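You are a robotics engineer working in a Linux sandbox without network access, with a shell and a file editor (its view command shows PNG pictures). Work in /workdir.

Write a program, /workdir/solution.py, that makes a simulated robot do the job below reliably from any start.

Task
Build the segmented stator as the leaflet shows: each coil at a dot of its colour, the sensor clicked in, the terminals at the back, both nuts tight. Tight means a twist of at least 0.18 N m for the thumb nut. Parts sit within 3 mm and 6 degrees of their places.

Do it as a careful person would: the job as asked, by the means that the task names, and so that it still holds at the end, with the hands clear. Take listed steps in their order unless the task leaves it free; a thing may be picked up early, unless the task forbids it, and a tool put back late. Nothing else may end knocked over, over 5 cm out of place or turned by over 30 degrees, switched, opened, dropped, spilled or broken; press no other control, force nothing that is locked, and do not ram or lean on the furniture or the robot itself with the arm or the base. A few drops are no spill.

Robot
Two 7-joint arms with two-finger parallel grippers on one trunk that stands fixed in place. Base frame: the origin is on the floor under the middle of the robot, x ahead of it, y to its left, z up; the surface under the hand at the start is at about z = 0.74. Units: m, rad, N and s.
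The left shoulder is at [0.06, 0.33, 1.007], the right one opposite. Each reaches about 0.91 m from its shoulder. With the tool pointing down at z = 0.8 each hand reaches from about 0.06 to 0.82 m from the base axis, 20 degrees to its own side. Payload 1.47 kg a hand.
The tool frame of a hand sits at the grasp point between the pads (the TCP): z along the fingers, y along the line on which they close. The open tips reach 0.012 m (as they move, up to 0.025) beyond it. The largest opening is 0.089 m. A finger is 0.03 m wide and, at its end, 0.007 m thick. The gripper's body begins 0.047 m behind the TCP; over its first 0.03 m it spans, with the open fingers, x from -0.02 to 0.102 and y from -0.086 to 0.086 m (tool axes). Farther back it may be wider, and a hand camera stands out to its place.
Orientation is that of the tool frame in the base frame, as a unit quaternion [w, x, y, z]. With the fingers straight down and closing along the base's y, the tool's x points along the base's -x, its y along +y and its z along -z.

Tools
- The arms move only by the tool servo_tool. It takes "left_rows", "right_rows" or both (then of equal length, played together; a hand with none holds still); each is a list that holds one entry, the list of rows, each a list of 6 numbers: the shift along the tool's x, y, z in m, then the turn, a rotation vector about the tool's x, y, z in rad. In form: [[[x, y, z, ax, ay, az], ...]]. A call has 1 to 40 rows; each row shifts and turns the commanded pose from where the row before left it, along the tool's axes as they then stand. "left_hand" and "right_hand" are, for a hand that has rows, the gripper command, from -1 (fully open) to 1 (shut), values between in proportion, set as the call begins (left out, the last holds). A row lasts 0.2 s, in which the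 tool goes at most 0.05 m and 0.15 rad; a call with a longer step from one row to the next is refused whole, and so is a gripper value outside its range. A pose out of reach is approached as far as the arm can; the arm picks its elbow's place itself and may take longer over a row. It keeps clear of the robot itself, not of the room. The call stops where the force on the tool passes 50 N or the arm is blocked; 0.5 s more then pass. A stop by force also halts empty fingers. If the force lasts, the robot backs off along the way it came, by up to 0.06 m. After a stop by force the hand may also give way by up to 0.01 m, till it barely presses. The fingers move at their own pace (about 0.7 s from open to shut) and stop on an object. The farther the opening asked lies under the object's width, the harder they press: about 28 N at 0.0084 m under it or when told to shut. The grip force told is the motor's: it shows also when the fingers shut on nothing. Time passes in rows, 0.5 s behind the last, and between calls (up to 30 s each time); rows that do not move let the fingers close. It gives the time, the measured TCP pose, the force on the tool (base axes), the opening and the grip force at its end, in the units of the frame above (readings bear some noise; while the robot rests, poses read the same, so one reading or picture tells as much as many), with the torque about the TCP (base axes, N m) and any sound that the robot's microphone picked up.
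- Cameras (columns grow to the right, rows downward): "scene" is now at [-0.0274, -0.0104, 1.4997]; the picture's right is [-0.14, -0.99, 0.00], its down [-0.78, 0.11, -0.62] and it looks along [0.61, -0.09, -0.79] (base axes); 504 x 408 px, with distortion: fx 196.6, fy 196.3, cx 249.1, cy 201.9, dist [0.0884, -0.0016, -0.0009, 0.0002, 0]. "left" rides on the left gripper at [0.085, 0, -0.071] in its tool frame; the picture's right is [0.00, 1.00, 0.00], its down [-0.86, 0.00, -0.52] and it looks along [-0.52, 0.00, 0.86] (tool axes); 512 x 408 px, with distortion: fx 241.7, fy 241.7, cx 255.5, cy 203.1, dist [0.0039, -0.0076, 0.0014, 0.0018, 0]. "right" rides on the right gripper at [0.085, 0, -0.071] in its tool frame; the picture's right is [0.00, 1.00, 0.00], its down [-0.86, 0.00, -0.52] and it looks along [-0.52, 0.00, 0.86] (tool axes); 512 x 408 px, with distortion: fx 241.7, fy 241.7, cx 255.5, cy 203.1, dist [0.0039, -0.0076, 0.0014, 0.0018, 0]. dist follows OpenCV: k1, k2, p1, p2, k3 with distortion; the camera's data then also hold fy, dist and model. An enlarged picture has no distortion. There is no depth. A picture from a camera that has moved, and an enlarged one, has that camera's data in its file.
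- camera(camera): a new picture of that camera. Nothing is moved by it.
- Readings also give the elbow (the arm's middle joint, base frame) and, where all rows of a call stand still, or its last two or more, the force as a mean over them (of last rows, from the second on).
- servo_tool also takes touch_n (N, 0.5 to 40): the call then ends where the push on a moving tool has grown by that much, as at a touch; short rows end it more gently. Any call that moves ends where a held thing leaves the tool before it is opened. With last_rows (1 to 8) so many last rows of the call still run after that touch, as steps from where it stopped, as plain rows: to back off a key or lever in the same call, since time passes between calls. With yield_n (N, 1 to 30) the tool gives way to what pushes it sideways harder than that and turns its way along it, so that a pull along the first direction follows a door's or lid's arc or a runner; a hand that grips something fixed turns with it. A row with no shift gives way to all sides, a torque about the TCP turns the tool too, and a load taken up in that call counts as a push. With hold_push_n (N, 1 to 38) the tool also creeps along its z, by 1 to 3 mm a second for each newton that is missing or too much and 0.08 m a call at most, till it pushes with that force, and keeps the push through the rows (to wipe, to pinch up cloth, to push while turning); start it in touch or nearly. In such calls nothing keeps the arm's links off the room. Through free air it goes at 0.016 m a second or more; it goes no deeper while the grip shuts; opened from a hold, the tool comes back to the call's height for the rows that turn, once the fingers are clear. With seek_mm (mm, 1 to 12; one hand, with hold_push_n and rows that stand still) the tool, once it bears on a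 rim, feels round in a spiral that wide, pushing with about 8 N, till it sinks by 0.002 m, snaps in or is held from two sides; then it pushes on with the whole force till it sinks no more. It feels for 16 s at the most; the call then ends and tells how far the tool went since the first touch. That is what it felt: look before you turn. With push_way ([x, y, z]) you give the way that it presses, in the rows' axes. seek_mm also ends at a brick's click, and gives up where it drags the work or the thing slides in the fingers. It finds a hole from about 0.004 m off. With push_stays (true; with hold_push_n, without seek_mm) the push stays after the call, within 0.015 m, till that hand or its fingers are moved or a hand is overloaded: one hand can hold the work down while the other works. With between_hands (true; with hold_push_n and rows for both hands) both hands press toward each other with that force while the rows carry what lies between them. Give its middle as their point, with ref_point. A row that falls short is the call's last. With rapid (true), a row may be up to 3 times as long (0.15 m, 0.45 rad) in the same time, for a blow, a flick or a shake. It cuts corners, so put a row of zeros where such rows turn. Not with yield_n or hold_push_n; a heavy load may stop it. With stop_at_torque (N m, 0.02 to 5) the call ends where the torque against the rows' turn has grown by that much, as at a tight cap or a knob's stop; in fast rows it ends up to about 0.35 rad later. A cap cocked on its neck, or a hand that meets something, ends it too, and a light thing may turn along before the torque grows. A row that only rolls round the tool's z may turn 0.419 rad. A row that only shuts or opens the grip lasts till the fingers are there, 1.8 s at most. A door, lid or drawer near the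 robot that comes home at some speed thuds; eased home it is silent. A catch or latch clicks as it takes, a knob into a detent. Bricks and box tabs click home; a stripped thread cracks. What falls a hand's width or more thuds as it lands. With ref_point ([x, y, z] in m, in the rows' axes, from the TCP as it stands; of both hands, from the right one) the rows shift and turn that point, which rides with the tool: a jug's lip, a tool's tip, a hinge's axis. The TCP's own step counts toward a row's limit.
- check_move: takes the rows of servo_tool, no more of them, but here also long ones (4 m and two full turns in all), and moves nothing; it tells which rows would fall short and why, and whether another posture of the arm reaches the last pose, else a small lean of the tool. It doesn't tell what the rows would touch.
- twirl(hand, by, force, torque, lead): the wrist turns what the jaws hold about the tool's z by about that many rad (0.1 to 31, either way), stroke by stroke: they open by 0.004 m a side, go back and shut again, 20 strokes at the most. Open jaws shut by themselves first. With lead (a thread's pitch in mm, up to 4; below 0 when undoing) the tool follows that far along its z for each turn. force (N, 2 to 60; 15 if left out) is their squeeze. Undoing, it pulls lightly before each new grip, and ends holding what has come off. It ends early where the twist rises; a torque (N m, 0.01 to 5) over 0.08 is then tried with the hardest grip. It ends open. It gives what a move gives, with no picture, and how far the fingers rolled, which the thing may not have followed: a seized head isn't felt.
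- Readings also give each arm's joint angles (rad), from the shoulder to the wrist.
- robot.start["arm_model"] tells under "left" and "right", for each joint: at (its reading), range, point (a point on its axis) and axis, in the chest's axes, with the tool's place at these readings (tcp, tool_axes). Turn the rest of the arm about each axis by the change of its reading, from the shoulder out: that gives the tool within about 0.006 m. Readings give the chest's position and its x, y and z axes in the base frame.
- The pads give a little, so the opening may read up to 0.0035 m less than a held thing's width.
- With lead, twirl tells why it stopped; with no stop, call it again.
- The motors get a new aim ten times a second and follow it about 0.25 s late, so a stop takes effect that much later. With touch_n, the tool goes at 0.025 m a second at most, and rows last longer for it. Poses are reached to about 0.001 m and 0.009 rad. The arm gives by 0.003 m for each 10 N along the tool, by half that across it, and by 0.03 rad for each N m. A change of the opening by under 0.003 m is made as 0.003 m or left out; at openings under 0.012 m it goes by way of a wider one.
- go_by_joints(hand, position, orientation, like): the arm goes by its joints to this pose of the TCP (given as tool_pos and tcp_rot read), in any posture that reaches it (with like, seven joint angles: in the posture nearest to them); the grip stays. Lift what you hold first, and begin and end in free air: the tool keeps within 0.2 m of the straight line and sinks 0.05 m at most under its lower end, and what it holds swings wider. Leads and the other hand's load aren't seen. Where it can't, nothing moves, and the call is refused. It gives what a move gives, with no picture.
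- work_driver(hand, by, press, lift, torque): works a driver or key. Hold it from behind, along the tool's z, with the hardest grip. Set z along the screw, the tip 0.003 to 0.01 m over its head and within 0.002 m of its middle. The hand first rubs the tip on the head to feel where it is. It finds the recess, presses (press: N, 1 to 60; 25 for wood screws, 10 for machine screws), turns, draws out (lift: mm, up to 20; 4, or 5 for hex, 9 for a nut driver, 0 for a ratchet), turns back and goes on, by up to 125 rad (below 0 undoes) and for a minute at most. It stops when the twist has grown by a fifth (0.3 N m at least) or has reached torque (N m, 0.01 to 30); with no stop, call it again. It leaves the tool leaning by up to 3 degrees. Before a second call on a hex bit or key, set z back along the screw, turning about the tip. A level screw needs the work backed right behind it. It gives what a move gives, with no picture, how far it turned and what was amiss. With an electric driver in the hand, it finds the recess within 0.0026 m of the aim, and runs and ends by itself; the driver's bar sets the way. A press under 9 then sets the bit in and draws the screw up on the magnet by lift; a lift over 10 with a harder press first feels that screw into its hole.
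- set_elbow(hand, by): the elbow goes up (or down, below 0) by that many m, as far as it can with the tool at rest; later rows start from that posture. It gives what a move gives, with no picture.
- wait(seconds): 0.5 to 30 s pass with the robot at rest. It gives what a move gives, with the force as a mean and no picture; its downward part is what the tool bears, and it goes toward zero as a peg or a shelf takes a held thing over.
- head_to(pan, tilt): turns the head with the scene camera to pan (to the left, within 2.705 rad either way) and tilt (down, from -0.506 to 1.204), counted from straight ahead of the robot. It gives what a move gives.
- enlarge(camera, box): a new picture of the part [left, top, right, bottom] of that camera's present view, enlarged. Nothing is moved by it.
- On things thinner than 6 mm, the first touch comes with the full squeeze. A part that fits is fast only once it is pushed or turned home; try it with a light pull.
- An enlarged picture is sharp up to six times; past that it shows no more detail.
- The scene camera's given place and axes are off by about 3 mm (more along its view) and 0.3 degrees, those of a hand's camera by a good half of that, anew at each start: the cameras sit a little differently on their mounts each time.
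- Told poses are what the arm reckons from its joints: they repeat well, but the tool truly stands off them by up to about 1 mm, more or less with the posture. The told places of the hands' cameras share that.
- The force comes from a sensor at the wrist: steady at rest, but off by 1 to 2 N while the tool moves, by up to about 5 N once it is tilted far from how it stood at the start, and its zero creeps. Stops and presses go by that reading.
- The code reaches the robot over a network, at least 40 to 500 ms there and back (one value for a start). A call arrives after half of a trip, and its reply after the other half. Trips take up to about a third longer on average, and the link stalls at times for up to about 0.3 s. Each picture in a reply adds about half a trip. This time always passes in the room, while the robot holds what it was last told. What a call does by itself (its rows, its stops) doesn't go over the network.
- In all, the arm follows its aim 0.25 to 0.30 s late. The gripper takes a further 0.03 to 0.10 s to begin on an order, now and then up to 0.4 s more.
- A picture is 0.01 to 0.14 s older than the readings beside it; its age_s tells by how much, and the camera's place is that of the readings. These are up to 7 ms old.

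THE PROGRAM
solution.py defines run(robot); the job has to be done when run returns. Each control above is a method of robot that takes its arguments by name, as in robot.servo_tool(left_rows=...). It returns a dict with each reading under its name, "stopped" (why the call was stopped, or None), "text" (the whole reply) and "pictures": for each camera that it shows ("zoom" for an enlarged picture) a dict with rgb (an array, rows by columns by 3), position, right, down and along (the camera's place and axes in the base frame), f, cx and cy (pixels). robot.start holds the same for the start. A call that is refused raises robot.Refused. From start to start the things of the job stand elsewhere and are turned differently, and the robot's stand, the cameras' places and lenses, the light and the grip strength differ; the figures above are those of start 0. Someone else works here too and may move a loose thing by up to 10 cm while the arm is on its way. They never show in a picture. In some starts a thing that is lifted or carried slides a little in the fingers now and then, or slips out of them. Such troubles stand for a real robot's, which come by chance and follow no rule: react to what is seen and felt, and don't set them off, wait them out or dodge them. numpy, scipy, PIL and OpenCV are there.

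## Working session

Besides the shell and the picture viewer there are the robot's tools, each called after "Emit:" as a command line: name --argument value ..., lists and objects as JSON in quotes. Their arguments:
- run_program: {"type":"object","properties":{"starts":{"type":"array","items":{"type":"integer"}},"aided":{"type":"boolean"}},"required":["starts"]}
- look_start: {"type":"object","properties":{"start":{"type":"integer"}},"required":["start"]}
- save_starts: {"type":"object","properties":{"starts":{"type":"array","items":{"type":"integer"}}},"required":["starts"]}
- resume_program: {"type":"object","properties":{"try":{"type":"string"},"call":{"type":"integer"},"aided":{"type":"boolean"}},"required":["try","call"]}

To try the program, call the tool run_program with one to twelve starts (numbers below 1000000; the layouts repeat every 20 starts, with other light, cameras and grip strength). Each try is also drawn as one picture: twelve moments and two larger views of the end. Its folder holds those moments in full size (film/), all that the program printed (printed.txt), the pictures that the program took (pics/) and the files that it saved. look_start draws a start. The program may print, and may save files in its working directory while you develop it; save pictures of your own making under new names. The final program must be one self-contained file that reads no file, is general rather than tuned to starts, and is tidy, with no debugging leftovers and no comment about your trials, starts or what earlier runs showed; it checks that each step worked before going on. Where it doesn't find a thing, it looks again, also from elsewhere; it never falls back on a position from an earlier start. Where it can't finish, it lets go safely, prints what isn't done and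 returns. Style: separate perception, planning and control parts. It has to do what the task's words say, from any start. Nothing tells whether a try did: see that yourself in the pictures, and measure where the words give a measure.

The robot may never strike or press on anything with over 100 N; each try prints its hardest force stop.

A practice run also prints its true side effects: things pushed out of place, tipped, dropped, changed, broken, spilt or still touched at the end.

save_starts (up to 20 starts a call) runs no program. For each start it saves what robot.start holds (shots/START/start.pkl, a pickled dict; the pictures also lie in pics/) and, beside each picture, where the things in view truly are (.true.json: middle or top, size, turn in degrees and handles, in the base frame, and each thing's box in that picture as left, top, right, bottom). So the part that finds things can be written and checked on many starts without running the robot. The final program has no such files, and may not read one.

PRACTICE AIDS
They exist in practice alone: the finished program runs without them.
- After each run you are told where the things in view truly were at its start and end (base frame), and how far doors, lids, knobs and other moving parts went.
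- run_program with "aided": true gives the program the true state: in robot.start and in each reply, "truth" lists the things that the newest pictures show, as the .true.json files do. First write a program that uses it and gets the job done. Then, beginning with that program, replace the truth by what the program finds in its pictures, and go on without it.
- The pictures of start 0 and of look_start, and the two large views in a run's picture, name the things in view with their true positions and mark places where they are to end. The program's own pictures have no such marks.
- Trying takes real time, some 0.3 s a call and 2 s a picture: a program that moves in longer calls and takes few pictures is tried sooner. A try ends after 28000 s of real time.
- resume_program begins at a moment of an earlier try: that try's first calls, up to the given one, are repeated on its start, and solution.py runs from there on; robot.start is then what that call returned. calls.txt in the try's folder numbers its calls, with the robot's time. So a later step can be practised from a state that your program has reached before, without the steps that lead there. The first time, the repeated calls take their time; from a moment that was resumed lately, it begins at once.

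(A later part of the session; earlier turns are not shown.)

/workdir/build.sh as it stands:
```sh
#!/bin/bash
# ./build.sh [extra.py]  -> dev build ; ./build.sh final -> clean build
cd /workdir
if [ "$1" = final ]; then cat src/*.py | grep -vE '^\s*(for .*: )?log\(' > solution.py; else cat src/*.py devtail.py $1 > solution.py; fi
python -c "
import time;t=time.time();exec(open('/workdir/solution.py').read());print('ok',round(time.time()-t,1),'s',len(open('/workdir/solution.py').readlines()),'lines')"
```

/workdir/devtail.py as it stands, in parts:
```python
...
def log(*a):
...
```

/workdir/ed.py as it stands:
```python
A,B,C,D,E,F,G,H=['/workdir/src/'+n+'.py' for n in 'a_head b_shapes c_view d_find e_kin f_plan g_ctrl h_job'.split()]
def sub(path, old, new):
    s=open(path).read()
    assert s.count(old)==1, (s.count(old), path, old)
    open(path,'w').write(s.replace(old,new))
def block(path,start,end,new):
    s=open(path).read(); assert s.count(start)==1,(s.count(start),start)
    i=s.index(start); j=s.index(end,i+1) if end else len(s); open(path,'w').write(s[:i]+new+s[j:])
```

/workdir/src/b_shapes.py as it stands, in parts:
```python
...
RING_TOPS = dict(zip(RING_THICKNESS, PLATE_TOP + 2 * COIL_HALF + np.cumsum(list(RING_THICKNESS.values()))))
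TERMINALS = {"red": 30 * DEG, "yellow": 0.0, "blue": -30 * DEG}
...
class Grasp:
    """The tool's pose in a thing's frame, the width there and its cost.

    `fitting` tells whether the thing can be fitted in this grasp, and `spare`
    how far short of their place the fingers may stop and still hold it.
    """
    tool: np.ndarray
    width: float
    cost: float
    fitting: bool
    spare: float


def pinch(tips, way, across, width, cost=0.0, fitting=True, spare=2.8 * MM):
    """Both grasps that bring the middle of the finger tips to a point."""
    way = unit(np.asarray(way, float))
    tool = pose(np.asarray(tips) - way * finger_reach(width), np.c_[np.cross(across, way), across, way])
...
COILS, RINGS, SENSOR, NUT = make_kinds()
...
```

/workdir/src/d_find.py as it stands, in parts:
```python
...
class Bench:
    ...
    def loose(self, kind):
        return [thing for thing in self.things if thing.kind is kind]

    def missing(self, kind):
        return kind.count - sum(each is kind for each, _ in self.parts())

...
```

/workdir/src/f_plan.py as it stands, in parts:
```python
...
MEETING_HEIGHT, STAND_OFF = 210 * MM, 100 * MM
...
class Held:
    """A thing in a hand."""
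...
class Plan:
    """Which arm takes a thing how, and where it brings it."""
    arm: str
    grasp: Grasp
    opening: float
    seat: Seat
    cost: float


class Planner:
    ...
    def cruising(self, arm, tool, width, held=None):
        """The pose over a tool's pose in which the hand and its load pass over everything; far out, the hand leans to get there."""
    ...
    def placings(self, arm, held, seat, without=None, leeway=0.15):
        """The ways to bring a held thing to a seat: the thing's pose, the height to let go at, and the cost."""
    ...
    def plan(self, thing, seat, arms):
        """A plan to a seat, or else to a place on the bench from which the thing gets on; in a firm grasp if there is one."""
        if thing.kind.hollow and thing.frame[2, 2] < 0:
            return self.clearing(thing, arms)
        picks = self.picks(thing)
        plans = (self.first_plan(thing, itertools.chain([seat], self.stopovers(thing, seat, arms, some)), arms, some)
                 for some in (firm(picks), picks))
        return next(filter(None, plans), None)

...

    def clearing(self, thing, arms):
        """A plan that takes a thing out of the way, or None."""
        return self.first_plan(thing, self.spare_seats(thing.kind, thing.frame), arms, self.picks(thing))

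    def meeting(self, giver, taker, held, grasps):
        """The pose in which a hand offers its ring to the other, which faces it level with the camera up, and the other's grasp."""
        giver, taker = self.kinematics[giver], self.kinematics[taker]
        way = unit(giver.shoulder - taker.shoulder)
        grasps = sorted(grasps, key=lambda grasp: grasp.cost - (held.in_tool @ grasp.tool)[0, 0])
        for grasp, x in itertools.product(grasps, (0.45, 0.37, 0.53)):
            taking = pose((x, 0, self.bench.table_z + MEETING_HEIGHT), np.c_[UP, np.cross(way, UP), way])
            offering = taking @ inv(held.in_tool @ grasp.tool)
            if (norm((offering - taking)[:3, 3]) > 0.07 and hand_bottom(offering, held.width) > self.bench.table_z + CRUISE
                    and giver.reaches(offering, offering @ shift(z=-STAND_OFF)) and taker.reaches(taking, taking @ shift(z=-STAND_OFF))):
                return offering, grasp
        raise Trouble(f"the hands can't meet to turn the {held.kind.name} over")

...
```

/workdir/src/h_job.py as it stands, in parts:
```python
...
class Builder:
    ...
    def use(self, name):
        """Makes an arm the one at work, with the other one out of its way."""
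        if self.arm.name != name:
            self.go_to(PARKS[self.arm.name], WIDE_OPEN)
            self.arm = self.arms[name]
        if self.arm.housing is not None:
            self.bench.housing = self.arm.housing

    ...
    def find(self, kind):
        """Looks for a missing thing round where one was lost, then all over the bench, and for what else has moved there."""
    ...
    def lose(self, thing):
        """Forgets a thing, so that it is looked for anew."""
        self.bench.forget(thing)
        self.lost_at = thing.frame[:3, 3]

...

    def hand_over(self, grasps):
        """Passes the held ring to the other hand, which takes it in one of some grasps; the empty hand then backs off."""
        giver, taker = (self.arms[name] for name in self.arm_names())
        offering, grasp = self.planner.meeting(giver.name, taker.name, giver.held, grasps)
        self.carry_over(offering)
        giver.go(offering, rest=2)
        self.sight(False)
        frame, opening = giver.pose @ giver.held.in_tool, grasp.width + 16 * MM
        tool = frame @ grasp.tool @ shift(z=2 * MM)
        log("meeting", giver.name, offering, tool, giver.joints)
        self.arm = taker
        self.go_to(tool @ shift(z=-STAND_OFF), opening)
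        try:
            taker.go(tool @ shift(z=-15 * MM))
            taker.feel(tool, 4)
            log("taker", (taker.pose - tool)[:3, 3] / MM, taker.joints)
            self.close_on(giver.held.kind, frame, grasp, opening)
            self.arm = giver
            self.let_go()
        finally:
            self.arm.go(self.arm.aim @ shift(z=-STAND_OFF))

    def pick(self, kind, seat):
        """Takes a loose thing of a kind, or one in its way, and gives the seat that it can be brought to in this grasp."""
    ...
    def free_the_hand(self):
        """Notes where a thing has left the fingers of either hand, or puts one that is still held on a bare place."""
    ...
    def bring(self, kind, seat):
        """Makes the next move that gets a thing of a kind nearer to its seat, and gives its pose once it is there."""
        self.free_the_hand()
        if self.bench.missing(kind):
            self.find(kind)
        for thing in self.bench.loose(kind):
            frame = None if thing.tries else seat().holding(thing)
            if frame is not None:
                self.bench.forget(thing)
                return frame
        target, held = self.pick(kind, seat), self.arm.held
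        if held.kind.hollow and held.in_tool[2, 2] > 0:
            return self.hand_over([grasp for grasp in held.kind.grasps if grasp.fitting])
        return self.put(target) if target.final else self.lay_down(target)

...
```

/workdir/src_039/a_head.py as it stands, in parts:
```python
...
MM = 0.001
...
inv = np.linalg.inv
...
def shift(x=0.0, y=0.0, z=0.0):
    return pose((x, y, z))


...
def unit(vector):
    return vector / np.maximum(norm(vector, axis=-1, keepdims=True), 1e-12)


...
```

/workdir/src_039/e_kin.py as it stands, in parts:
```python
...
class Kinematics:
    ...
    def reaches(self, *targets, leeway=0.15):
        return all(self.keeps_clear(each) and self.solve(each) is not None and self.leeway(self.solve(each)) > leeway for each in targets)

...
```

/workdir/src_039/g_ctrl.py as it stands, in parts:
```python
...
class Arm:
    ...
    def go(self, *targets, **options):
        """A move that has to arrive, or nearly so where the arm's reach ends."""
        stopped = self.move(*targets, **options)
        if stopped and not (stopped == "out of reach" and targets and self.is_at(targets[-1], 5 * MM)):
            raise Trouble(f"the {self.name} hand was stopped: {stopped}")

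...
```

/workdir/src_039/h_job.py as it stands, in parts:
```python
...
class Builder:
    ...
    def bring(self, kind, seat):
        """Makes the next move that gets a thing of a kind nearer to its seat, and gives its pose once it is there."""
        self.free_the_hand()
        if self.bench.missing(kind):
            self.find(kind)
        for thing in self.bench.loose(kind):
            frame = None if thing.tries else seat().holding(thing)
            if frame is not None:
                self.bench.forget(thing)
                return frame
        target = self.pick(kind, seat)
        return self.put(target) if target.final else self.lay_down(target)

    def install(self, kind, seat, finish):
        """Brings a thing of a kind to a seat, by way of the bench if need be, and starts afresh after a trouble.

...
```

Emit:
run_program --starts '[618,601]' --aided true

```text
start 618: the program ran to its end; ended at 961 s after 481 calls; force stops 0; side effects: none; picture: runs/040_start618/film.png
truly, at the start (base frame, m): red coil segment middle [0.321, 0.195, 0.77], turned 2.0 degrees; red coil segment middle [0.323, 0.137, 0.77], turned 5.0 degrees; yellow coil segment middle [0.377, 0.197, 0.77], turned -1.0 degrees; yellow coil segment middle [0.379, 0.139, 0.77], turned 2.0 degrees; blue coil segment middle [0.433, 0.198, 0.77], turned -4.0 degrees; blue coil segment middle [0.435, 0.141, 0.77], turned -1.0 degrees; red coil segment middle [0.324, 0.079, 0.77], turned 8.0 degrees; red coil segment middle [0.326, 0.021, 0.77], turned 11.0 degrees; yellow coil segment middle [0.38, 0.081, 0.77], turned 5.0 degrees; yellow coil segment middle [0.382, 0.023, 0.77], turned 8.0 degrees; blue coil segment middle [0.436, 0.083, 0.77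], turned 2.0 degrees; blue coil segment middle [0.438, 0.025, 0.77], turned 5.0 degrees; black bus ring middle [0.338, -0.369, 0.756], turned -91.0 degrees; red bus ring middle [0.375, -0.621, 0.763], turned -149.0 degrees; yellow bus ring middle [0.516, -0.312, 0.768], turned -98.0 degrees; blue bus ring middle [0.598, -0.555, 0.764], turned 15.0 degrees
truly, at the end (base frame, m): red coil segment middle [0.524, -0.188, 0.778], turned -46.0 degrees; red coil segment middle [0.506, -0.199, 0.778], turned -75.0 degrees; yellow coil segment middle [0.534, -0.17, 0.778], turned -15.0 degrees; yellow coil segment middle [0.457, -0.17, 0.778], turned -165.0 degrees; blue coil segment middle [0.485, -0.198, 0.778], turned -105.0 degrees; blue coil segment middle [0.467, -0.189, 0.778], turned -135.0 degrees; red coil segment middle [0.467, -0.131, 0.778], turned 135.0 degrees; red coil segment middle [0.484, -0.121, 0.778], turned 106.0 degrees; yellow coil segment middle [0.457, -0.15, 0.778], turned 165.0 degrees; yellow coil segment middle [0.534, -0.15, 0.778], turned 15.0 degrees; blue coil segment middle [0.505, -0.121, 0.778], turned 77.0 degrees; blue coil segment middle [0.523, -0.132, 0.778], turned 45.0 degrees; black bus ring middle [0.495, -0.16, 0.806], turned -90.0 degrees; red bus ring middle [0.342, -0.366, 0.751], turned 120.0 degrees; yellow bus ring middle [0.516, -0.312, 0.768], turned -98.0 degrees; blue bus ring middle [0.599, -0.555, 0.764], turned 15.0 degrees
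Trying again: no hand has room to take the red ring.
Trying again: no hand has room to take the red ring.
Trying again: no hand has room to take the red ring.
Stopped: the red ring could not be fitted (no hand has room to take the red ring).
Not done: red ring, yellow ring, blue ring, grey ring, left thumb nut, right thumb nut, tightening the right nut, tightening the left nut, checking the right nut.

start 601: the program ran to its end; ended at 1553 s after 731 calls; force stops 0; side effects: none; picture: runs/040_start601/film.png
truly, at the start (base frame, m): red coil segment middle [0.274, 0.238, 0.77], turned -7.0 degrees; red coil segment middle [0.267, 0.18, 0.77], turned -4.0 degrees; yellow coil segment middle [0.329, 0.231, 0.77], turned -10.0 degrees; yellow coil segment middle [0.322, 0.174, 0.77], turned -7.0 degrees; blue coil segment middle [0.385, 0.224, 0.77], turned -13.0 degrees; blue coil segment middle [0.378, 0.167, 0.77], turned -10.0 degrees; red coil segment middle [0.259, 0.123, 0.77], turned -1.0 degrees; red coil segment middle [0.252, 0.065, 0.77], turned 2.0 degrees; yellow coil segment middle [0.315, 0.116, 0.77], turned -4.0 degrees; yellow coil segment middle [0.308, 0.058, 0.77], turned -1.0 degrees; blue coil segment middle [0.371, 0.109, 0.77], turned -7.0 degrees; blue coil segment middle [0.364, 0.052, 0.77], turned -4.0 degrees; black bus ring middle [0.276, -0.376, 0.756], turned -83.0 degrees; red bus ring middle [0.347, -0.549, 0.768], turned 48.0 degrees; yellow bus ring middle [0.509, -0.217, 0.764], turned -105.0 degrees; blue bus ring middle [0.551, -0.55, 0.763], turned -148.0 degrees
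truly, at the end (base frame, m): red coil segment middle [0.473, -0.138, 0.778], turned -45.0 degrees; red coil segment middle [0.456, -0.148, 0.778], turned -74.0 degrees; yellow coil segment middle [0.483, -0.12, 0.778], turned -16.0 degrees; yellow coil segment middle [0.406, -0.12, 0.778], turned -166.0 degrees; blue coil segment middle [0.435, -0.149, 0.778], turned -105.0 degrees; blue coil segment middle [0.416, -0.138, 0.778], turned -135.0 degrees; red coil segment middle [0.417, -0.081, 0.778], turned 136.0 degrees; red coil segment middle [0.434, -0.072, 0.778], turned 105.0 degrees; yellow coil segment middle [0.406, -0.099, 0.778], turned 164.0 degrees; yellow coil segment middle [0.484, -0.1, 0.778], turned 15.0 degrees; blue coil segment middle [0.456, -0.071, 0.778], turned 76.0 degrees; blue coil segment middle [0.474, -0.082, 0.778], turned 45.0 degrees; black bus ring middle [0.445, -0.11, 0.806], turned 90.0 degrees; red bus ring middle [0.451, -0.11, 0.823], turned -90.0 degrees; yellow bus ring middle [0.455, -0.11, 0.828], turned -90.0 degrees; blue bus ring middle [0.45, -0.11, 0.833], turned -90.0 degrees
The stator is built.
```

```bash
cd /workdir && sed -n '/STATE red_ring/,$p' runs/040_start618/log.txt | cut -c1-200 | head -30; echo; sed -n '/STATE red_ring/,/STATE grey_ring/p' runs/040_start601/log.txt | grep -vE " dots | post " | cut -c1-200
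```

```text
[732 c381 v65] STATE red_ring
[751 c390 v67] seen red ring <[372.6, -615.8, 753.5] y-58.8 t9.6> 0.91 [-0.13, -0.23, 0.01]
[764 c394 v67] grip red ring right 0.00 0.12 left -0.09 [0.2, -0.1, 0.0] [-0.52, 0.21, -0.18, 2.38, 0.26, 0.68, 2.47]
[766 c395 v67] width 20.00 [0.3, -0.2, 0.9]
[767 c396 v67] HARNESS the red ring has left the fingers
[791 c410 v71] found red ring <[375.1, -590.3, 758.1] y-59.8 t14.0> 0.8998
[807 c416 v73] seen red ring <[374.7, -590.1, 758.1] y-59.9 t13.9> 0.8543 [-0.38, 0.17, 0.02]
[814 c419 v73] grip red ring right 0.00 0.12 left 0.02 [0.3, 0.0, 0.0] [-0.55, 0.21, -0.12, 2.34, 0.32, 0.76, -0.4]
[815 c420 v73] width 20.30 [0.1, -0.5, 0.2]
[824 c424 v74] held 0.91 [-1.01, 0.11, 0.54] [-0.28, -0.57, 0.33] 20.30 [-0.03, 0.02, 0.17, 2.7, 1.7, 1.51, -2.72]
[824 c424 v74] meeting right <[359.2, -45.4, 948.8] y-90.2 t90.1> <[448.8, -1.5, 948.3] y89.3 t89.4> [-0.03, 0.02, 0.17, 2.7, 1.7, 1.51, -2.72]
[837 c429 v74] taker [0.16, -0.23, -0.07] [0.07, 0.28, 0.17, 2.36, 1.76, 1.43, -2.64]
[838 c430 v74] width 20.30 [0.9, 1.1, 0.4]
[860 c438 v75] held 0.8820 [-0.3, 0.14, 0.45] [0.23, -0.45, 0.4] 20.30 [1.28, 1.11, -0.28, 0.75, 0.25, 1.31, 1.09]
[864 c440 v75] put [0.0, 0.0] height 0.00 left -0.55 [0.2, 0.9, 0.1] [0.76, 0.36]
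[866 c441 v75] FLIPPED red <[338.6, -370.0, 778.5] y0.0 t180.0>
[868 c442 v75] TROUBLE no hand has room to take the red ring
[890 c455 v79] found red ring <[336.6, -370.2, 760.7] y153.5 t172.7> 0.8634
[890 c455 v79] TROUBLE no hand has room to take the red ring
[919 c467 v83] found red ring <[336.5, -370.0, 760.9] y155.0 t172.7> 0.8746
[919 c467 v83] TROUBLE no hand has room to take the red ring
[949 c479 v87] found red ring <[336.6, -370.0, 760.7] y154.2 t172.8> 0.8810
[949 c479 v87] TROUBLE no hand has room to take the red ring

[627 c380 v65] STATE red_ring
[638 c389 v67] seen red ring <[350.4, -552.9, 758.5] y138.2 t0.2> 0.91 [0.27, 0.04, -0.56]
[644 c392 v67] grip red ring right 0.00 0.12 left -0.11 [0.3, 0.2, 0.6] [-0.65, -0.08, 0.01, 2.78, -0.01, 0.44, 1.67]
[645 c393 v67] width 19.90 [0.4, 0.4, 3.1]
[656 c397 v68] held 0.93 [-0.22, 0.66, 0.12] [0.38, 0.0, 0.67] 19.90 [-0.17, 0.48, 0.29, 2.06, 1.56, 1.42, -2.53]
[656 c397 v68] meeting right <[540.8, -46.0, 949.9] y-90.0 t90.0> <[450.1, -2.4, 950.0] y90.0 t90.1> [-0.17, 0.48, 0.29, 2.06, 1.56, 1.42, -2.53]
[667 c402 v68] taker [0.28, -0.37, 0.08] [0.09, 0.26, 0.16, 2.37, 1.77, 1.41, -2.64]
[668 c403 v68] width 19.90 [-1.0, 3.4, 2.0]
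[687 c411 v69] held 0.96 [0.81, -0.06, 0.34] [0.16, -0.13, -0.42] 19.90 [1.19, 1.07, 0.08, 0.78, -0.07, 1.29, -2.42]
[692 c413 v69] put [0.0, 0.0] height 0.00 left 0.29 [-0.1, -0.2, 0.2] [-0.19, -0.52]
[693 c414 v69] FLIPPED red <[276.4, -375.2, 778.6] y0.0 t180.0>
[713 c424 v71] seen red ring <[276.2, -376.0, 760.7] y-0.4 t174.4> 0.60 [-0.21, -0.8, -17.9]
[719 c427 v71] grip red ring right 0.00 0.00 left 0.70 [0.2, 0.3, 0.6] [-0.14, -0.32, 0.18, 2.97, 0.01, 0.57, -2.58]
[720 c428 v71] width 19.90 [0.3, 0.5, 0.9]
[728 c433 v72] held 0.95 [0.01, 0.37, 1.09] [0.56, 1.71, -0.41] 19.90 [-0.0, 0.46, 0.1, 2.06, 1.61, 1.48, -2.52]
[728 c433 v72] meeting right <[540.8, -45.7, 949.7] y-89.9 t90.1> <[450.8, -1.6, 951.0] y91.3 t91.8> [-0.0, 0.46, 0.1, 2.06, 1.61, 1.48, -2.52]
[738 c438 v72] taker [0.4487, -0.5608, 0.7684] [0.11, 0.24, 0.14, 2.37, 1.77, 1.38, -2.63]
[740 c439 v72] width 19.90 [0.1, 2.9, 1.6]
[759 c448 v73] held 0.96 [0.38, 0.02, 0.09] [0.01, -0.14, 0.03] 19.90 [1.19, 1.08, 0.08, 0.86, -0.08, 1.21, -2.41]
[763 c450 v73] put [0.0, 0.0] height 0.00 left 3.13 [-0.2, -0.3, 0.7] [0.23, -0.51]
[767 c452 v73] put [0.0, 0.0] height 0.00 left 3.13 [-0.3, -0.3, 0.6] [-0.37, -0.31]
[773 c458 v75] seen red ring <[276.2, -375.5, 759.0] y60.2 t0.2> 0.8767 [-0.23, -0.29, -0.39]
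[779 c461 v75] grip red ring left 0.00 0.12 left 0.32 [-0.2, -0.2, 0.4] [1.18, 1.11, 0.1, 0.87, -0.1, 1.16, -2.4]
[781 c462 v75] width 19.90 [-0.4, -0.1, 2.3]
[793 c467 v76] held 0.95 [-0.16, 0.1, -0.4] [0.12, 0.05, -0.11] 19.90 [1.43, 0.77, -0.9, 1.46, 0.62, 1.22, 2.01]
[798 c469 v76] put [0.0, 0.0] height 0.50 left 0.01 [-0.4, -0.2, -0.5] [0.43, -0.09]
[800 c472 v77] seated red ring 0.91 <[0.6, -0.2, 0.5] y-0.2 t0.2>
[800 c472 v77] STATE yellow_ring
[812 c479 v79] seen yellow ring <[500.5, -213.3, 755.8] y-15.0 t4.7> 0.8629 [0.87, 0.71, 2.41]
[820 c482 v79] grip yellow ring left 0.00 1.36 left 0.16 [-0.2, -0.4, 0.5] [0.98, 1.16, -0.03, 0.77, -0.0, 1.28, -0.08]
[822 c483 v79] width 19.90 [-0.2, -0.3, 0.6]
[831 c487 v80] held 0.92 [0.43, 0.14, 0.08] [0.72, -0.27, 0.11] 19.90 [0.0, 0.02, 0.14, 2.7, 1.7, 1.52, -2.72]
[831 c487 v80] meeting left <[359.2, 45.6, 951.2] y90.1 t89.7> <[450.6, 2.0, 950.5] y-89.2 t89.8> [0.0, 0.02, 0.14, 2.7, 1.7, 1.52, -2.72]
[842 c492 v80] taker [0.01, 0.22, -0.05] [0.06, 0.28, 0.18, 2.34, 1.74, 1.42, -2.64]
[843 c493 v80] width 19.90 [-2.5, 1.2, 0.0]
[859 c501 v81] held 0.95 [-0.3969, 0.4821, 0.8337] [-0.01, -0.4, 0.4] 19.90 [-0.02, -0.68, 0.02, 3.05, 0.01, 0.78, -2.89]
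[863 c503 v81] put [0.0, 0.0] height 0.00 left -0.26 [0.1, 0.8, 0.4] [-0.01, -0.26]
[864 c504 v81] FLIPPED yellow <[276.2, -375.5, 777.9] y0.0 t180.0>
[873 c511 v83] seen yellow ring <[277.6, -375.9, 758.8] y-106.3 t171.4> 0.8940 [1.43, -0.42, -19.09]
[881 c515 v83] grip yellow ring right 0.00 0.00 left 0.47 [0.4, 0.7, 0.5] [-0.23, -0.22, -0.07, 2.9, 0.24, 0.53, -1.8]
[882 c516 v83] width 19.90 [0.5, 0.5, 0.4]
[888 c520 v84] held 0.93 [0.18, 0.42, 0.38] [0.26, -0.21, -0.46] 19.90 [0.02, 0.46, 0.07, 2.07, 1.62, 1.49, -2.52]
[888 c520 v84] meeting right <[540.7, -45.9, 950.2] y-90.2 t90.2> <[450.7, -1.3, 950.1] y90.8 t89.8> [0.02, 0.46, 0.07, 2.07, 1.62, 1.49, -2.52]
[899 c525 v84] taker [-0.17, 0.1, -0.62] [0.07, 0.27, 0.17, 2.36, 1.76, 1.42, -2.66]
[900 c526 v84] width 19.90 [-0.5, 3.3, 1.8]
[918 c534 v85] held 0.93 [0.44, -0.03, 0.63] [-0.0, -0.18, 0.0] 19.90 [1.19, 1.18, 0.08, 0.66, -0.08, 1.31, -2.69]
[922 c536 v85] put [0.0, 0.0] height 0.00 left 2.91 [-1.4, 2.4, 4.4] [0.24, 0.41]
[928 c542 v87] seen yellow ring <[276.5, -374.6, 759.1] y89.9 t0.3> 0.8761 [0.32, 0.83, 0.35]
[934 c545 v87] grip yellow ring left 0.00 0.12 left 0.8251 [-0.2, -0.1, 0.6] [1.19, 1.11, 0.08, 0.86, -0.08, 1.17, -2.41]
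[936 c546 v87] width 20.30 [-0.1, -0.2, 0.6]
[946 c550 v88] held 0.91 [-0.19, -0.54, -0.04] [0.25, -0.41, 0.02] 20.30 [1.4, 0.78, -0.84, 1.4, 0.59, 1.22, 1.55]
[950 c552 v88] put [0.0, 0.0] height 0.00 left 1.13 [-0.1, 0.0, -0.3] [0.3, 0.35]
[953 c555 v89] seated yellow ring 0.8230 <[0.6, -0.1, -0.2] y-0.2 t0.3>
[953 c555 v89] STATE blue_ring
[966 c564 v91] seen blue ring <[546.3, -545.9, 754.0] y-57.7 t9.6> 0.91 [-0.31, -0.55, -0.58]
[972 c567 v91] grip blue ring right 0.00 0.12 left 0.13 [0.7, 0.6, 0.4] [-0.36, 0.45, -0.04, 1.98, -0.02, 0.87, 1.67]
[973 c568 v91] width 20.30 [0.2, 0.6, 0.2]
[984 c572 v92] held 0.92 [0.02, -0.18, 0.61] [0.18, -0.39, 0.69] 20.30 [-0.73, 0.7, 0.96, 2.08, 1.32, 1.07, -2.49]
[984 c572 v92] meeting right <[540.8, -44.4, 950.3] y-90.1 t90.0> <[449.4, -1.3, 949.6] y89.3 t89.6> [-0.73, 0.7, 0.96, 2.08, 1.32, 1.07, -2.49]
[994 c577 v92] taker [0.08, -0.29, 0.16] [0.08, 0.28, 0.16, 2.36, 1.76, 1.43, -2.64]
[996 c578 v92] width 20.30 [-1.8, 3.7, 3.0]
[1014 c586 v93] held 0.93 [0.68, -0.63, 1.04] [-0.15, -0.35, -0.04] 20.30 [1.18, 1.07, 0.1, 0.79, -0.09, 1.28, -2.41]
[1018 c588 v93] put [0.0, 0.0] height 0.00 left 0.52 [-0.1, 0.1, 0.6] [-0.29, 0.35]
[1019 c589 v93] FLIPPED blue <[276.2, -375.5, 777.9] y0.0 t180.0>
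[1036 c599 v95] seen blue ring <[275.7, -381.0, 758.4] y-79.8 t170.8> 0.92 [-0.45, -5.48, -19.5]
[1044 c603 v95] grip blue ring right 0.00 0.00 left 0.68 [0.7, 0.6, 0.2] [-0.14, -0.3, -0.06, 2.95, 0.26, 0.56, -2.56]
[1046 c604 v95] width 20.30 [0.4, 0.6, 0.2]
[1053 c609 v96] held 0.93 [-1.59, -0.11, 0.24] [0.62, -0.11, -1.46] 20.30 [0.05, 0.46, 0.04, 2.06, 1.63, 1.51, -2.52]
[1053 c609 v96] meeting right <[540.7, -46.0, 949.1] y-90.1 t90.1> <[450.2, -2.9, 947.6] y92.2 t89.9> [0.05, 0.46, 0.04, 2.06, 1.63, 1.51, -2.52]
[1064 c614 v96] taker [0.29, 0.56, -0.31] [0.05, 0.27, 0.2, 2.37, 1.77, 1.4, -2.68]
[1065 c615 v96] width 20.30 [-1.6, 3.6, 2.5]
[1083 c623 v97] held 0.90 [0.22, -0.57, 0.52] [-0.1, -0.29, -0.58] 20.30 [1.21, 1.08, 0.04, 0.84, -0.04, 1.22, -2.43]
[1088 c625 v97] put [0.0, 0.0] height 0.00 left 3.14 [-1.0, 1.8, 5.1] [0.47, -0.09]
[1092 c627 v97] put [0.0, 0.0] height 0.00 left 3.14 [-0.1, 0.1, 0.7] [0.07, 0.51]
[1099 c633 v99] seen blue ring <[276.5, -374.4, 759.4] y-179.8 t0.2> 0.8595 [0.39, 1.1, 0.62]
[1105 c636 v99] grip blue ring left 0.00 0.12 left -0.23 [0.0, 0.3, 0.4] [1.19, 1.1, 0.08, 0.88, -0.08, 1.16, -2.41]
[1106 c637 v99] width 20.30 [-0.5, 0.4, 2.7]
[1115 c641 v100] held 0.8824 [0.61, -0.35, 0.04] [0.21, -0.28, 0.63] 20.30 [1.36, 0.58, -0.55, 1.57, 0.33, 1.09, 0.19]
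[1119 c643 v100] put [0.0, 0.0] height 0.50 left -0.81 [0.1, 0.1, 1.3] [-0.04, 0.23]
[1121 c646 v101] seated blue ring 0.8767 <[-0.2, -0.4, 0.2] y-0.0 t0.1>
[1121 c646 v101] STATE grey_ring
```

```bash
cd /workdir && cat > e2.py <<'EOF'
from ed import *
sub(F,'''        if thing.kind.hollow and thing.frame[2, 2] < 0:
            return self.clearing(thing, arms)
        picks = self.picks(thing)
''','''        picks = self.picks(thing)
        if thing.kind.hollow and picks and picks[0][0].from_below:
            return self.overturning(thing, arms, picks)
''')
sub(F,'''    def clearing(self''','''    def overturning(self, thing, arms, picks):
        """A plan that takes a ring by its underside, or None."""
        for (grasp, opening, cost), arm in itertools.product(picks, arms):
            tool = thing.frame @ grasp.tool
            if grasp.from_below and self.kinematics[arm].reaches(tool, self.cruising(arm, tool, opening)):
                return Plan(arm, grasp, opening, None, cost)
        return None

    def clearing(self''')
sub(F,'''    """Which arm takes a thing how, and where it brings it."""''','''    """Which arm takes a thing how, and where it brings it; without a seat, the other hand is to take it over."""''')
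block(F,'    def meeting(self','        for grasp, x in','''    def meeting(self, giver, taker, held, seat):
        """The pose in which a hand offers a ring's top to the other, which faces it level with the camera up, and the other's grasp."""
        def dislike(grasp):
            suits = any(self.placings(taker, Held(held.kind, inv(grasp.tool), grasp.width), seat))
            return grasp.cost - (held.in_tool @ grasp.tool)[0, 0] - 3 * suits

        grasps = sorted((grasp for grasp in held.kind.grasps if grasp.fitting), key=dislike)
        giver, taker = self.kinematics[giver], self.kinematics[taker]
        way = unit(giver.shoulder - taker.shoulder)
''')
sub(B,'''    fitting: bool
    spare: float
''','''    fitting: bool
    spare: float

    @property
    def from_below(self):
        return self.tool[2, 2] > 0
''')
sub(H,'''    def hand_over(self, grasps):
        """Passes the held ring to the other hand, which takes it in one of some grasps; the empty hand then backs off."""''',
'''    def hand_over(self, seat):
        """Turns the held ring over by passing it to the other hand, in a grasp that suits a seat; the empty hand backs off."""''')
sub(H,'giver.held, grasps)','giver.held, seat)')
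sub(H,'tool = frame @ grasp.tool @ shift(z=2 * MM)','tool = frame @ grasp.tool')
sub(H,'''            self.arm.go(self.arm.aim @ shift(z=-STAND_OFF))
''','''            self.arm.go(self.arm.aim @ shift(z=-STAND_OFF))
        self.use(taker.name)
''')
sub(H,'''        target, held = self.pick(kind, seat), self.arm.held
        if held.kind.hollow and held.in_tool[2, 2] > 0:
            return self.hand_over([grasp for grasp in held.kind.grasps if grasp.fitting])
''','''        target = self.pick(kind, seat)
        if target is None:
            self.hand_over(seat())
            target = seat()
''')
EOF
python e2.py && cat > x_flip.py <<'EOF'
_fit_ring=Builder.fit_ring
def _flip_first(self,colour):
    kind=RINGS[colour]
    if colour in TERMINALS:
        seat=self.seat(shift(z=RING_TOPS[colour]),[0.0],entry=0.03,drop=3*MM)
        for _ in range(3):
            try:
                self.free_the_hand()
                if self.bench.missing(kind): self.find(kind)
                if self.bench.loose(kind)[0].frame[2,2]<0: break
                self.pick(kind,seat)
                if self.arm.held.kind is not kind: continue
                keep=kind.grasps
                kind.grasps=[replace(g,fitting=True) for g in keep if g.tool[2,2]>0.99]
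                try: self.hand_over(seat())
                finally: kind.grasps=keep
                self.free_the_hand()
                log('FLIPPED',colour,self.bench.loose(kind)[0].frame)
                if colour=='yellow': self.lose(self.bench.loose(kind)[0])
                break
            except Trouble as t: log('HARNESS',t)
    _fit_ring(self,colour)
Builder.fit_ring=_flip_first
EOF
./build.sh x_flip.py
```

```text
ok 0.9 s 2561 lines
```

Emit:
run_program --starts '[618,604,613]' --aided true

```text
start 618: the program ran to its end; ended at 1782 s after 708 calls; force stops 0; side effects: none; picture: runs/041_start618/film.png
truly, at the start (base frame, m): red coil segment middle [0.321, 0.195, 0.77], turned 2.0 degrees; red coil segment middle [0.323, 0.137, 0.77], turned 5.0 degrees; yellow coil segment middle [0.377, 0.197, 0.77], turned -1.0 degrees; yellow coil segment middle [0.379, 0.139, 0.77], turned 2.0 degrees; blue coil segment middle [0.433, 0.198, 0.77], turned -4.0 degrees; blue coil segment middle [0.435, 0.141, 0.77], turned -1.0 degrees; red coil segment middle [0.324, 0.079, 0.77], turned 8.0 degrees; red coil segment middle [0.326, 0.021, 0.77], turned 11.0 degrees; yellow coil segment middle [0.38, 0.081, 0.77], turned 5.0 degrees; yellow coil segment middle [0.382, 0.023, 0.77], turned 8.0 degrees; blue coil segment middle [0.436, 0.083, 0.77], turned 2.0 degrees; blue coil segment middle [0.438, 0.025, 0.77], turned 5.0 degrees; black bus ring middle [0.338, -0.369, 0.756], turned -91.0 degrees; red bus ring middle [0.375, -0.621, 0.763], turned -149.0 degrees; yellow bus ring middle [0.516, -0.312, 0.768], turned -98.0 degrees; blue bus ring middle [0.598, -0.555, 0.764], turned 15.0 degrees
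truly, at the end (base frame, m): red coil segment middle [0.523, -0.188, 0.778], turned -45.0 degrees; red coil segment middle [0.506, -0.199, 0.778], turned -75.0 degrees; yellow coil segment middle [0.534, -0.17, 0.778], turned -16.0 degrees; yellow coil segment middle [0.456, -0.17, 0.778], turned -163.0 degrees; blue coil segment middle [0.485, -0.199, 0.778], turned -105.0 degrees; blue coil segment middle [0.467, -0.188, 0.778], turned -135.0 degrees; red coil segment middle [0.467, -0.131, 0.778], turned 135.0 degrees; red coil segment middle [0.484, -0.121, 0.778], turned 105.0 degrees; yellow coil segment middle [0.457, -0.15, 0.778], turned 165.0 degrees; yellow coil segment middle [0.534, -0.15, 0.778], turned 15.0 degrees; blue coil segment middle [0.506, -0.121, 0.778], turned 75.0 degrees; blue coil segment middle [0.523, -0.132, 0.778], turned 45.0 degrees; black bus ring middle [0.495, -0.16, 0.806], turned -90.0 degrees; red bus ring middle [0.501, -0.159, 0.823], turned -90.0 degrees; yellow bus ring middle [0.505, -0.16, 0.828], turned -90.0 degrees; blue bus ring middle [0.501, -0.16, 0.833], turned -90.0 degrees
The stator is built.

start 604: the program ran to its end; ended at 1578 s after 727 calls; force stops 0; side effects: none; picture: runs/041_start604/film.png
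truly, at the start (base frame, m): red coil segment middle [0.403, 0.376, 0.77], turned 5.0 degrees; red coil segment middle [0.407, 0.318, 0.77], turned 8.0 degrees; yellow coil segment middle [0.458, 0.381, 0.77], turned 2.0 degrees; yellow coil segment middle [0.463, 0.323, 0.77], turned 5.0 degrees; blue coil segment middle [0.514, 0.386, 0.77], turned -1.0 degrees; blue coil segment middle [0.519, 0.328, 0.77], turned 2.0 degrees; red coil segment middle [0.412, 0.261, 0.77], turned 11.0 degrees; red coil segment middle [0.417, 0.203, 0.77], turned 14.0 degrees; yellow coil segment middle [0.468, 0.265, 0.77], turned 8.0 degrees; yellow coil segment middle [0.473, 0.207, 0.77], turned 11.0 degrees; blue coil segment middle [0.524, 0.27, 0.77], turned 5.0 degrees; blue coil segment middle [0.529, 0.212, 0.77], turned 8.0 degrees; black bus ring middle [0.424, -0.233, 0.756], turned -88.0 degrees; red bus ring middle [0.402, -0.488, 0.763], turned 136.0 degrees; yellow bus ring middle [0.623, -0.145, 0.768], turned -131.0 degrees; blue bus ring middle [0.642, -0.35, 0.763], turned -95.0 degrees
truly, at the end (base frame, m): red coil segment middle [0.623, -0.038, 0.778], turned -45.0 degrees; red coil segment middle [0.605, -0.049, 0.778], turned -75.0 degrees; yellow coil segment middle [0.634, -0.02, 0.778], turned -16.0 degrees; yellow coil segment middle [0.557, -0.02, 0.778], turned -164.0 degrees; blue coil segment middle [0.585, -0.049, 0.778], turned -105.0 degrees; blue coil segment middle [0.567, -0.038, 0.778], turned -135.0 degrees; red coil segment middle [0.567, 0.018, 0.778], turned 135.0 degrees; red coil segment middle [0.584, 0.029, 0.778], turned 106.0 degrees; yellow coil segment middle [0.556, 0.0, 0.778], turned 165.0 degrees; yellow coil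 segment middle [0.634, 0.0, 0.778], turned 15.0 degrees; blue coil segment middle [0.605, 0.029, 0.778], turned 75.0 degrees; blue coil segment middle [0.624, 0.018, 0.778], turned 45.0 degrees; black bus ring middle [0.595, -0.011, 0.806], turned 90.0 degrees; red bus ring middle [0.6, -0.01, 0.823], turned -90.0 degrees; yellow bus ring middle [0.604, -0.01, 0.828], turned -90.0 degrees; blue bus ring middle [0.6, -0.01, 0.833], turned -90.0 degrees
Trying again: the fingers met something 21 mm over their place at the sensor.
The stator is built.

start 613: the program ran to its end; ended at 1510 s after 718 calls; force stops 0; side effects: none; picture: runs/041_start613/film.png
truly, at the start (base frame, m): red coil segment middle [0.317, 0.231, 0.77], turned -10.0 degrees; red coil segment middle [0.307, 0.174, 0.77], turned -7.0 degrees; yellow coil segment middle [0.372, 0.222, 0.77], turned -13.0 degrees; yellow coil segment middle [0.362, 0.165, 0.77], turned -10.0 degrees; blue coil segment middle [0.427, 0.213, 0.77], turned -16.0 degrees; blue coil segment middle [0.418, 0.156, 0.77], turned -13.0 degrees; red coil segment middle [0.298, 0.117, 0.77], turned -4.0 degrees; red coil segment middle [0.288, 0.06, 0.77], turned -1.0 degrees; yellow coil segment middle [0.353, 0.108, 0.77], turned -7.0 degrees; yellow coil segment middle [0.343, 0.05, 0.77], turned -4.0 degrees; blue coil segment middle [0.408, 0.098, 0.77], turned -10.0 degrees; blue coil segment middle [0.399, 0.041, 0.77], turned -7.0 degrees; black bus ring middle [0.329, -0.321, 0.756], turned -88.0 degrees; red bus ring middle [0.297, -0.52, 0.766], turned 151.0 degrees; yellow bus ring middle [0.576, -0.329, 0.765], turned 9.0 degrees; blue bus ring middle [0.565, -0.575, 0.763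], turned 124.0 degrees
truly, at the end (base frame, m): red coil segment middle [0.523, -0.138, 0.778], turned -45.0 degrees; red coil segment middle [0.506, -0.148, 0.778], turned -75.0 degrees; yellow coil segment middle [0.534, -0.12, 0.778], turned -15.0 degrees; yellow coil segment middle [0.456, -0.12, 0.778], turned -166.0 degrees; blue coil segment middle [0.485, -0.149, 0.778], turned -105.0 degrees; blue coil segment middle [0.467, -0.139, 0.778], turned -135.0 degrees; red coil segment middle [0.467, -0.082, 0.778], turned 135.0 degrees; red coil segment middle [0.484, -0.072, 0.778], turned 105.0 degrees; yellow coil segment middle [0.456, -0.1, 0.778], turned 165.0 degrees; yellow coil segment middle [0.534, -0.1, 0.778], turned 15.0 degrees; blue coil segment middle [0.506, -0.071, 0.778], turned 75.0 degrees; blue coil segment middle [0.524, -0.082, 0.778], turned 46.0 degrees; black bus ring middle [0.496, -0.11, 0.806], turned -90.0 degrees; red bus ring middle [0.5, -0.11, 0.823], turned -90.0 degrees; yellow bus ring middle [0.504, -0.11, 0.828], turned -90.0 degrees; blue bus ring middle [0.5, -0.111, 0.833], turned -90.0 degrees
The stator is built.
```

```bash
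cd /workdir && for s in 618 604 613; do echo == $s; sed -n '/STATE red_ring/,/STATE grey_ring/p' runs/041_start$s/log.txt | grep -E "TROUBLE|HARNESS|FLIPPED|found|meeting|seated|put|late" | cut -c1-130; done; cp -r src src_041; sed -n '/STATE sensor/,/STATE black/p' runs/041_start604/log.txt | cut -c1-200
```

```text
== 618
[786 c400 v68] meeting right <[540.8, -45.1, 950.0] y-90.0 t90.1> <[449.6, 1.2, 948.2] y90.3 t89.8> [-0.36, 0.52, 0.52, 2.07, 1.5,
[828 c416 v69] put [0.0, 0.0] height 0.00 left 0.67 [0.2, 0.7, 0.1] [0.2, -0.3]
[830 c417 v69] FLIPPED red <[338.5, -369.8, 778.3] y0.0 t180.0>
[867 c435 v72] meeting right <[540.8, -44.5, 950.8] y-89.7 t89.8> <[449.1, -0.9, 951.8] y87.2 t90.0> [0.25, 0.47, -0.18, 2.06, 1.6
[910 c452 v73] put [0.0, 0.0] height 0.00 left 0.7958 [-1.0, -1.2, 1.6] [0.84, 0.57]
[914 c455 v74] seated red ring 0.8433 <[0.7, 0.2, -0.0] y-0.2 t0.2>
[955 c474 v77] meeting right <[540.8, -44.9, 949.8] y-89.9 t89.9> <[449.2, -0.1, 949.4] y91.3 t89.2> [-0.12, 0.48, 0.23, 2.06, 1.5
[995 c490 v78] put [0.0, 0.0] height 0.00 left 0.90 [0.5, 0.5, 0.1] [0.11, 0.51]
[996 c491 v78] FLIPPED yellow <[338.5, -369.8, 778.3] y0.0 t180.0>
[1017 c505 v82] found yellow ring <[335.7, -367.7, 760.1] y-66.7 t171.4> 0.90
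[1056 c521 v85] meeting right <[540.8, -44.9, 948.8] y-89.7 t90.2> <[449.9, -0.2, 946.5] y91.7 t89.4> [-0.13, 0.48, 0.25, 2.06, 1.
[1095 c537 v86] put [0.0, 0.0] height 0.00 left 0.7595 [0.7, 1.0, -0.6] [0.04, -0.23]
[1099 c540 v87] seated yellow ring 0.8816 <[0.2, -0.8, -0.4] y0.0 t0.2>
[1135 c558 v90] meeting right <[540.7, -46.0, 950.3] y-90.1 t89.8> <[449.6, 0.4, 950.7] y89.5 t89.9> [-0.74, 0.7, 0.96, 2.08, 1.31
[1173 c574 v91] put [0.0, 0.0] height 0.00 left 0.12 [0.9, 0.5, 0.1] [0.09, -0.44]
[1175 c575 v91] FLIPPED blue <[338.5, -369.8, 778.3] y0.0 t180.0>
[1212 c594 v94] meeting right <[540.7, -45.5, 949.6] y-90.1 t89.9> <[449.4, -0.1, 949.1] y90.1 t89.6> [-0.07, 0.47, 0.18, 2.06, 1.
[1254 c610 v95] put [0.0, 0.0] height 0.50 left -0.09 [0.8, 0.2, -0.8] [0.12, -0.35]
[1258 c613 v96] seated blue ring 0.8520 <[0.4, -0.2, -0.2] y-0.0 t0.2>
== 604
[672 c407 v70] meeting right <[360.8, -45.5, 961.8] y-74.8 t90.2> <[448.9, 1.5, 950.2] y90.4 t89.8> [0.11, -0.02, 0.03, 2.7, 1.7, 
[707 c423 v71] put [0.0, 0.0] height 0.00 left -0.55 [-0.4, 0.4, 0.5] [0.32, -0.33]
[708 c424 v71] FLIPPED red <[425.1, -233.6, 778.5] y0.0 t180.0>
[756 c451 v76] meeting left <[540.8, 45.0, 950.0] y90.1 t90.2> <[450.0, 1.1, 949.2] y-90.8 t89.8> [-0.23, 0.48, 0.36, 2.06, 1.54, 
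[788 c467 v77] put [0.0, 0.0] height 1.50 left -0.06 [-0.4, -0.2, 0.1] [-0.13, 0.03]
[790 c470 v78] seated red ring 0.93 <[0.4, 0.0, -0.4] y0.1 t0.2>
[817 c484 v81] meeting right <[540.8, -45.5, 949.9] y-89.9 t89.8> <[448.8, 1.0, 948.7] y90.7 t89.8> [-0.51, 0.57, 0.68, 2.07, 1.45
[852 c500 v82] put [0.0, 0.0] height 0.00 left -0.31 [-0.7, 0.3, 0.3] [0.49, 0.42]
[853 c501 v82] FLIPPED yellow <[425.1, -233.6, 778.5] y0.0 t180.0>
[867 c513 v86] found yellow ring <[426.4, -233.1, 765.9] y-27.4 t166.4> 0.94
[902 c529 v89] meeting right <[540.8, -45.0, 950.2] y-90.1 t90.1> <[449.6, -0.9, 950.0] y90.1 t89.9> [-0.26, 0.49, 0.4, 2.06, 1.54
[934 c545 v90] put [0.0, 0.0] height 1.50 left -0.27 [0.0, -0.2, 0.4] [0.02, 0.06]
[936 c548 v91] seated yellow ring 0.8148 <[-0.4, -0.2, -0.1] y0.0 t0.1>
[968 c565 v94] meeting right <[540.9, -46.1, 950.7] y-89.5 t90.0> <[449.8, -0.1, 951.3] y89.6 t90.5> [-0.85, 0.84, 1.11, 2.08, 1.1
[1003 c582 v95] put [0.0, 0.0] height 0.00 left -0.44 [-0.4, 0.0, 0.6] [0.24, 0.0]
[1004 c583 v95] FLIPPED blue <[425.1, -233.6, 778.5] y0.0 t180.0>
[1035 c599 v98] meeting left <[365.6, 45.8, 973.8] y59.9 t90.0> <[449.5, -0.2, 952.5] y-92.1 t89.7> [0.12, -0.05, 0.02, 2.69, 1.69
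[1073 c616 v99] put [0.0, 0.0] height 0.50 left 0.26 [-0.6, 0.0, 0.0] [-0.59, -0.16]
[1076 c619 v100] seated blue ring 0.8824 <[-0.0, -0.3, -0.3] y0.1 t0.1>
== 613
[641 c397 v68] meeting right <[359.3, -45.6, 949.4] y-89.8 t90.1> <[449.5, 0.9, 949.9] y89.5 t89.7> [0.07, 0.02, 0.07, 2.7, 1.7, 1
[676 c413 v69] put [0.0, 0.0] height 0.00 left 0.69 [-0.2, 0.3, 0.6] [-0.03, -0.3]
[677 c414 v69] FLIPPED red <[329.3, -321.2, 778.2] y0.0 t180.0>
[710 c432 v72] meeting right <[540.6, -45.3, 949.2] y-90.2 t90.2> <[448.9, -0.7, 947.4] y91.7 t89.5> [0.18, 0.46, -0.1, 2.07, 1.67
[747 c449 v73] put [0.0, 0.0] height 0.50 left -0.41 [0.0, 0.2, -0.2] [0.11, -0.73]
[749 c452 v74] seated red ring 0.91 <[0.2, -0.6, -0.5] y-0.2 t0.1>
[771 c466 v76] HARNESS the fingers closed to 0 mm at the yellow ring
[778 c472 v78] HARNESS the yellow ring is no longer where it was seen
[793 c485 v82] found yellow ring <[649.6, -331.9, 745.3] y98.7 t0.4> 0.95
[825 c499 v85] meeting right <[359.3, -45.9, 950.0] y-89.8 t89.9> <[449.6, 0.4, 948.8] y88.8 t89.7> [-0.18, 0.02, 0.32, 2.7, 1.69,
[859 c515 v86] put [0.0, 0.0] height 0.00 left 0.01 [0.3, 0.3, 0.6] [0.22, -0.55]
[860 c516 v86] FLIPPED yellow <[329.3, -321.2, 778.2] y0.0 t180.0>
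[877 c530 v90] found yellow ring <[327.3, -318.8, 765.1] y23.0 t166.7> 0.95
[912 c546 v93] meeting right <[540.8, -45.0, 949.5] y-89.8 t90.2> <[450.2, -0.3, 948.1] y90.1 t89.5> [0.17, 0.46, -0.09, 2.06, 1.6
[944 c562 v94] put [0.0, 0.0] height 0.00 left 0.64 [0.2, 0.4, 0.9] [0.11, 0.1]
[946 c565 v95] seated yellow ring 0.8590 <[-0.3, -0.1, -0.3] y-0.3 t0.2>
[976 c582 v98] meeting right <[372.7, -44.7, 982.2] y-44.8 t89.9> <[449.3, -0.4, 948.7] y90.0 t89.4> [-0.53, -0.07, 0.67, 2.66, 1.
[1009 c598 v99] put [0.0, 0.0] height 0.00 left -0.23 [0.1, 0.5, 0.5] [0.41, -0.16]
[1010 c599 v99] FLIPPED blue <[329.3, -321.2, 778.2] y0.0 t180.0>
[1053 c618 v102] meeting right <[540.8, -45.1, 949.6] y-90.0 t90.0> <[448.9, 0.1, 948.6] y90.1 t90.0> [0.6, 0.54, -0.58, 2.07, 1.8
[1087 c634 v103] put [0.0, 0.0] height 0.00 left 0.52 [0.3, 0.4, 1.2] [0.14, -0.42]
[1089 c637 v104] seated blue ring 0.91 <[0.0, -0.8, -0.1] y0.2 t0.1>
[550 c334 v58] STATE sensor
[560 c341 v60] seen sensor <[411.4, 76.8, 750.3] y-6.6 t90.0> 0.96 [0.32, -0.03, -0.11]
[560 c341 v60] post None
[568 c344 v60] TROUBLE the fingers met something 21 mm over their place at the sensor
[576 c350 v62] seen sensor <[410.9, 76.9, 751.6] y-6.4 t90.0> 0.97 [-0.59, 0.08, 1.37]
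[576 c350 v62] post <[424.9, 55.4, 764.7] y0.0 t0.0>
[585 c353 v62] grip sensor left 3.62 11.23 left -0.30 [0.4, 0.2, 0.9] [0.56, 0.6, -0.05, 1.8, 0.26, 1.33, -2.88]
[586 c354 v62] width 13.70 [0.3, 0.2, 0.9]
[594 c358 v63] held 0.58 [0.0, 0.0, 0.0] [-0.0, -0.0, 0.0] 13.70 [1.25, 0.39, -0.46, 2.21, -1.78, 0.53, -0.65]
[598 c360 v63] put [0.0, 0.0] height 6.00 left 0.24 [0.2, 0.2, 0.4] [-0.37, 0.0]
[611 c369 v63] press 0.37 [0.5, 0.1, 1.2] ['heard: snap']
[611 c369 v63] STATE black_ring
```

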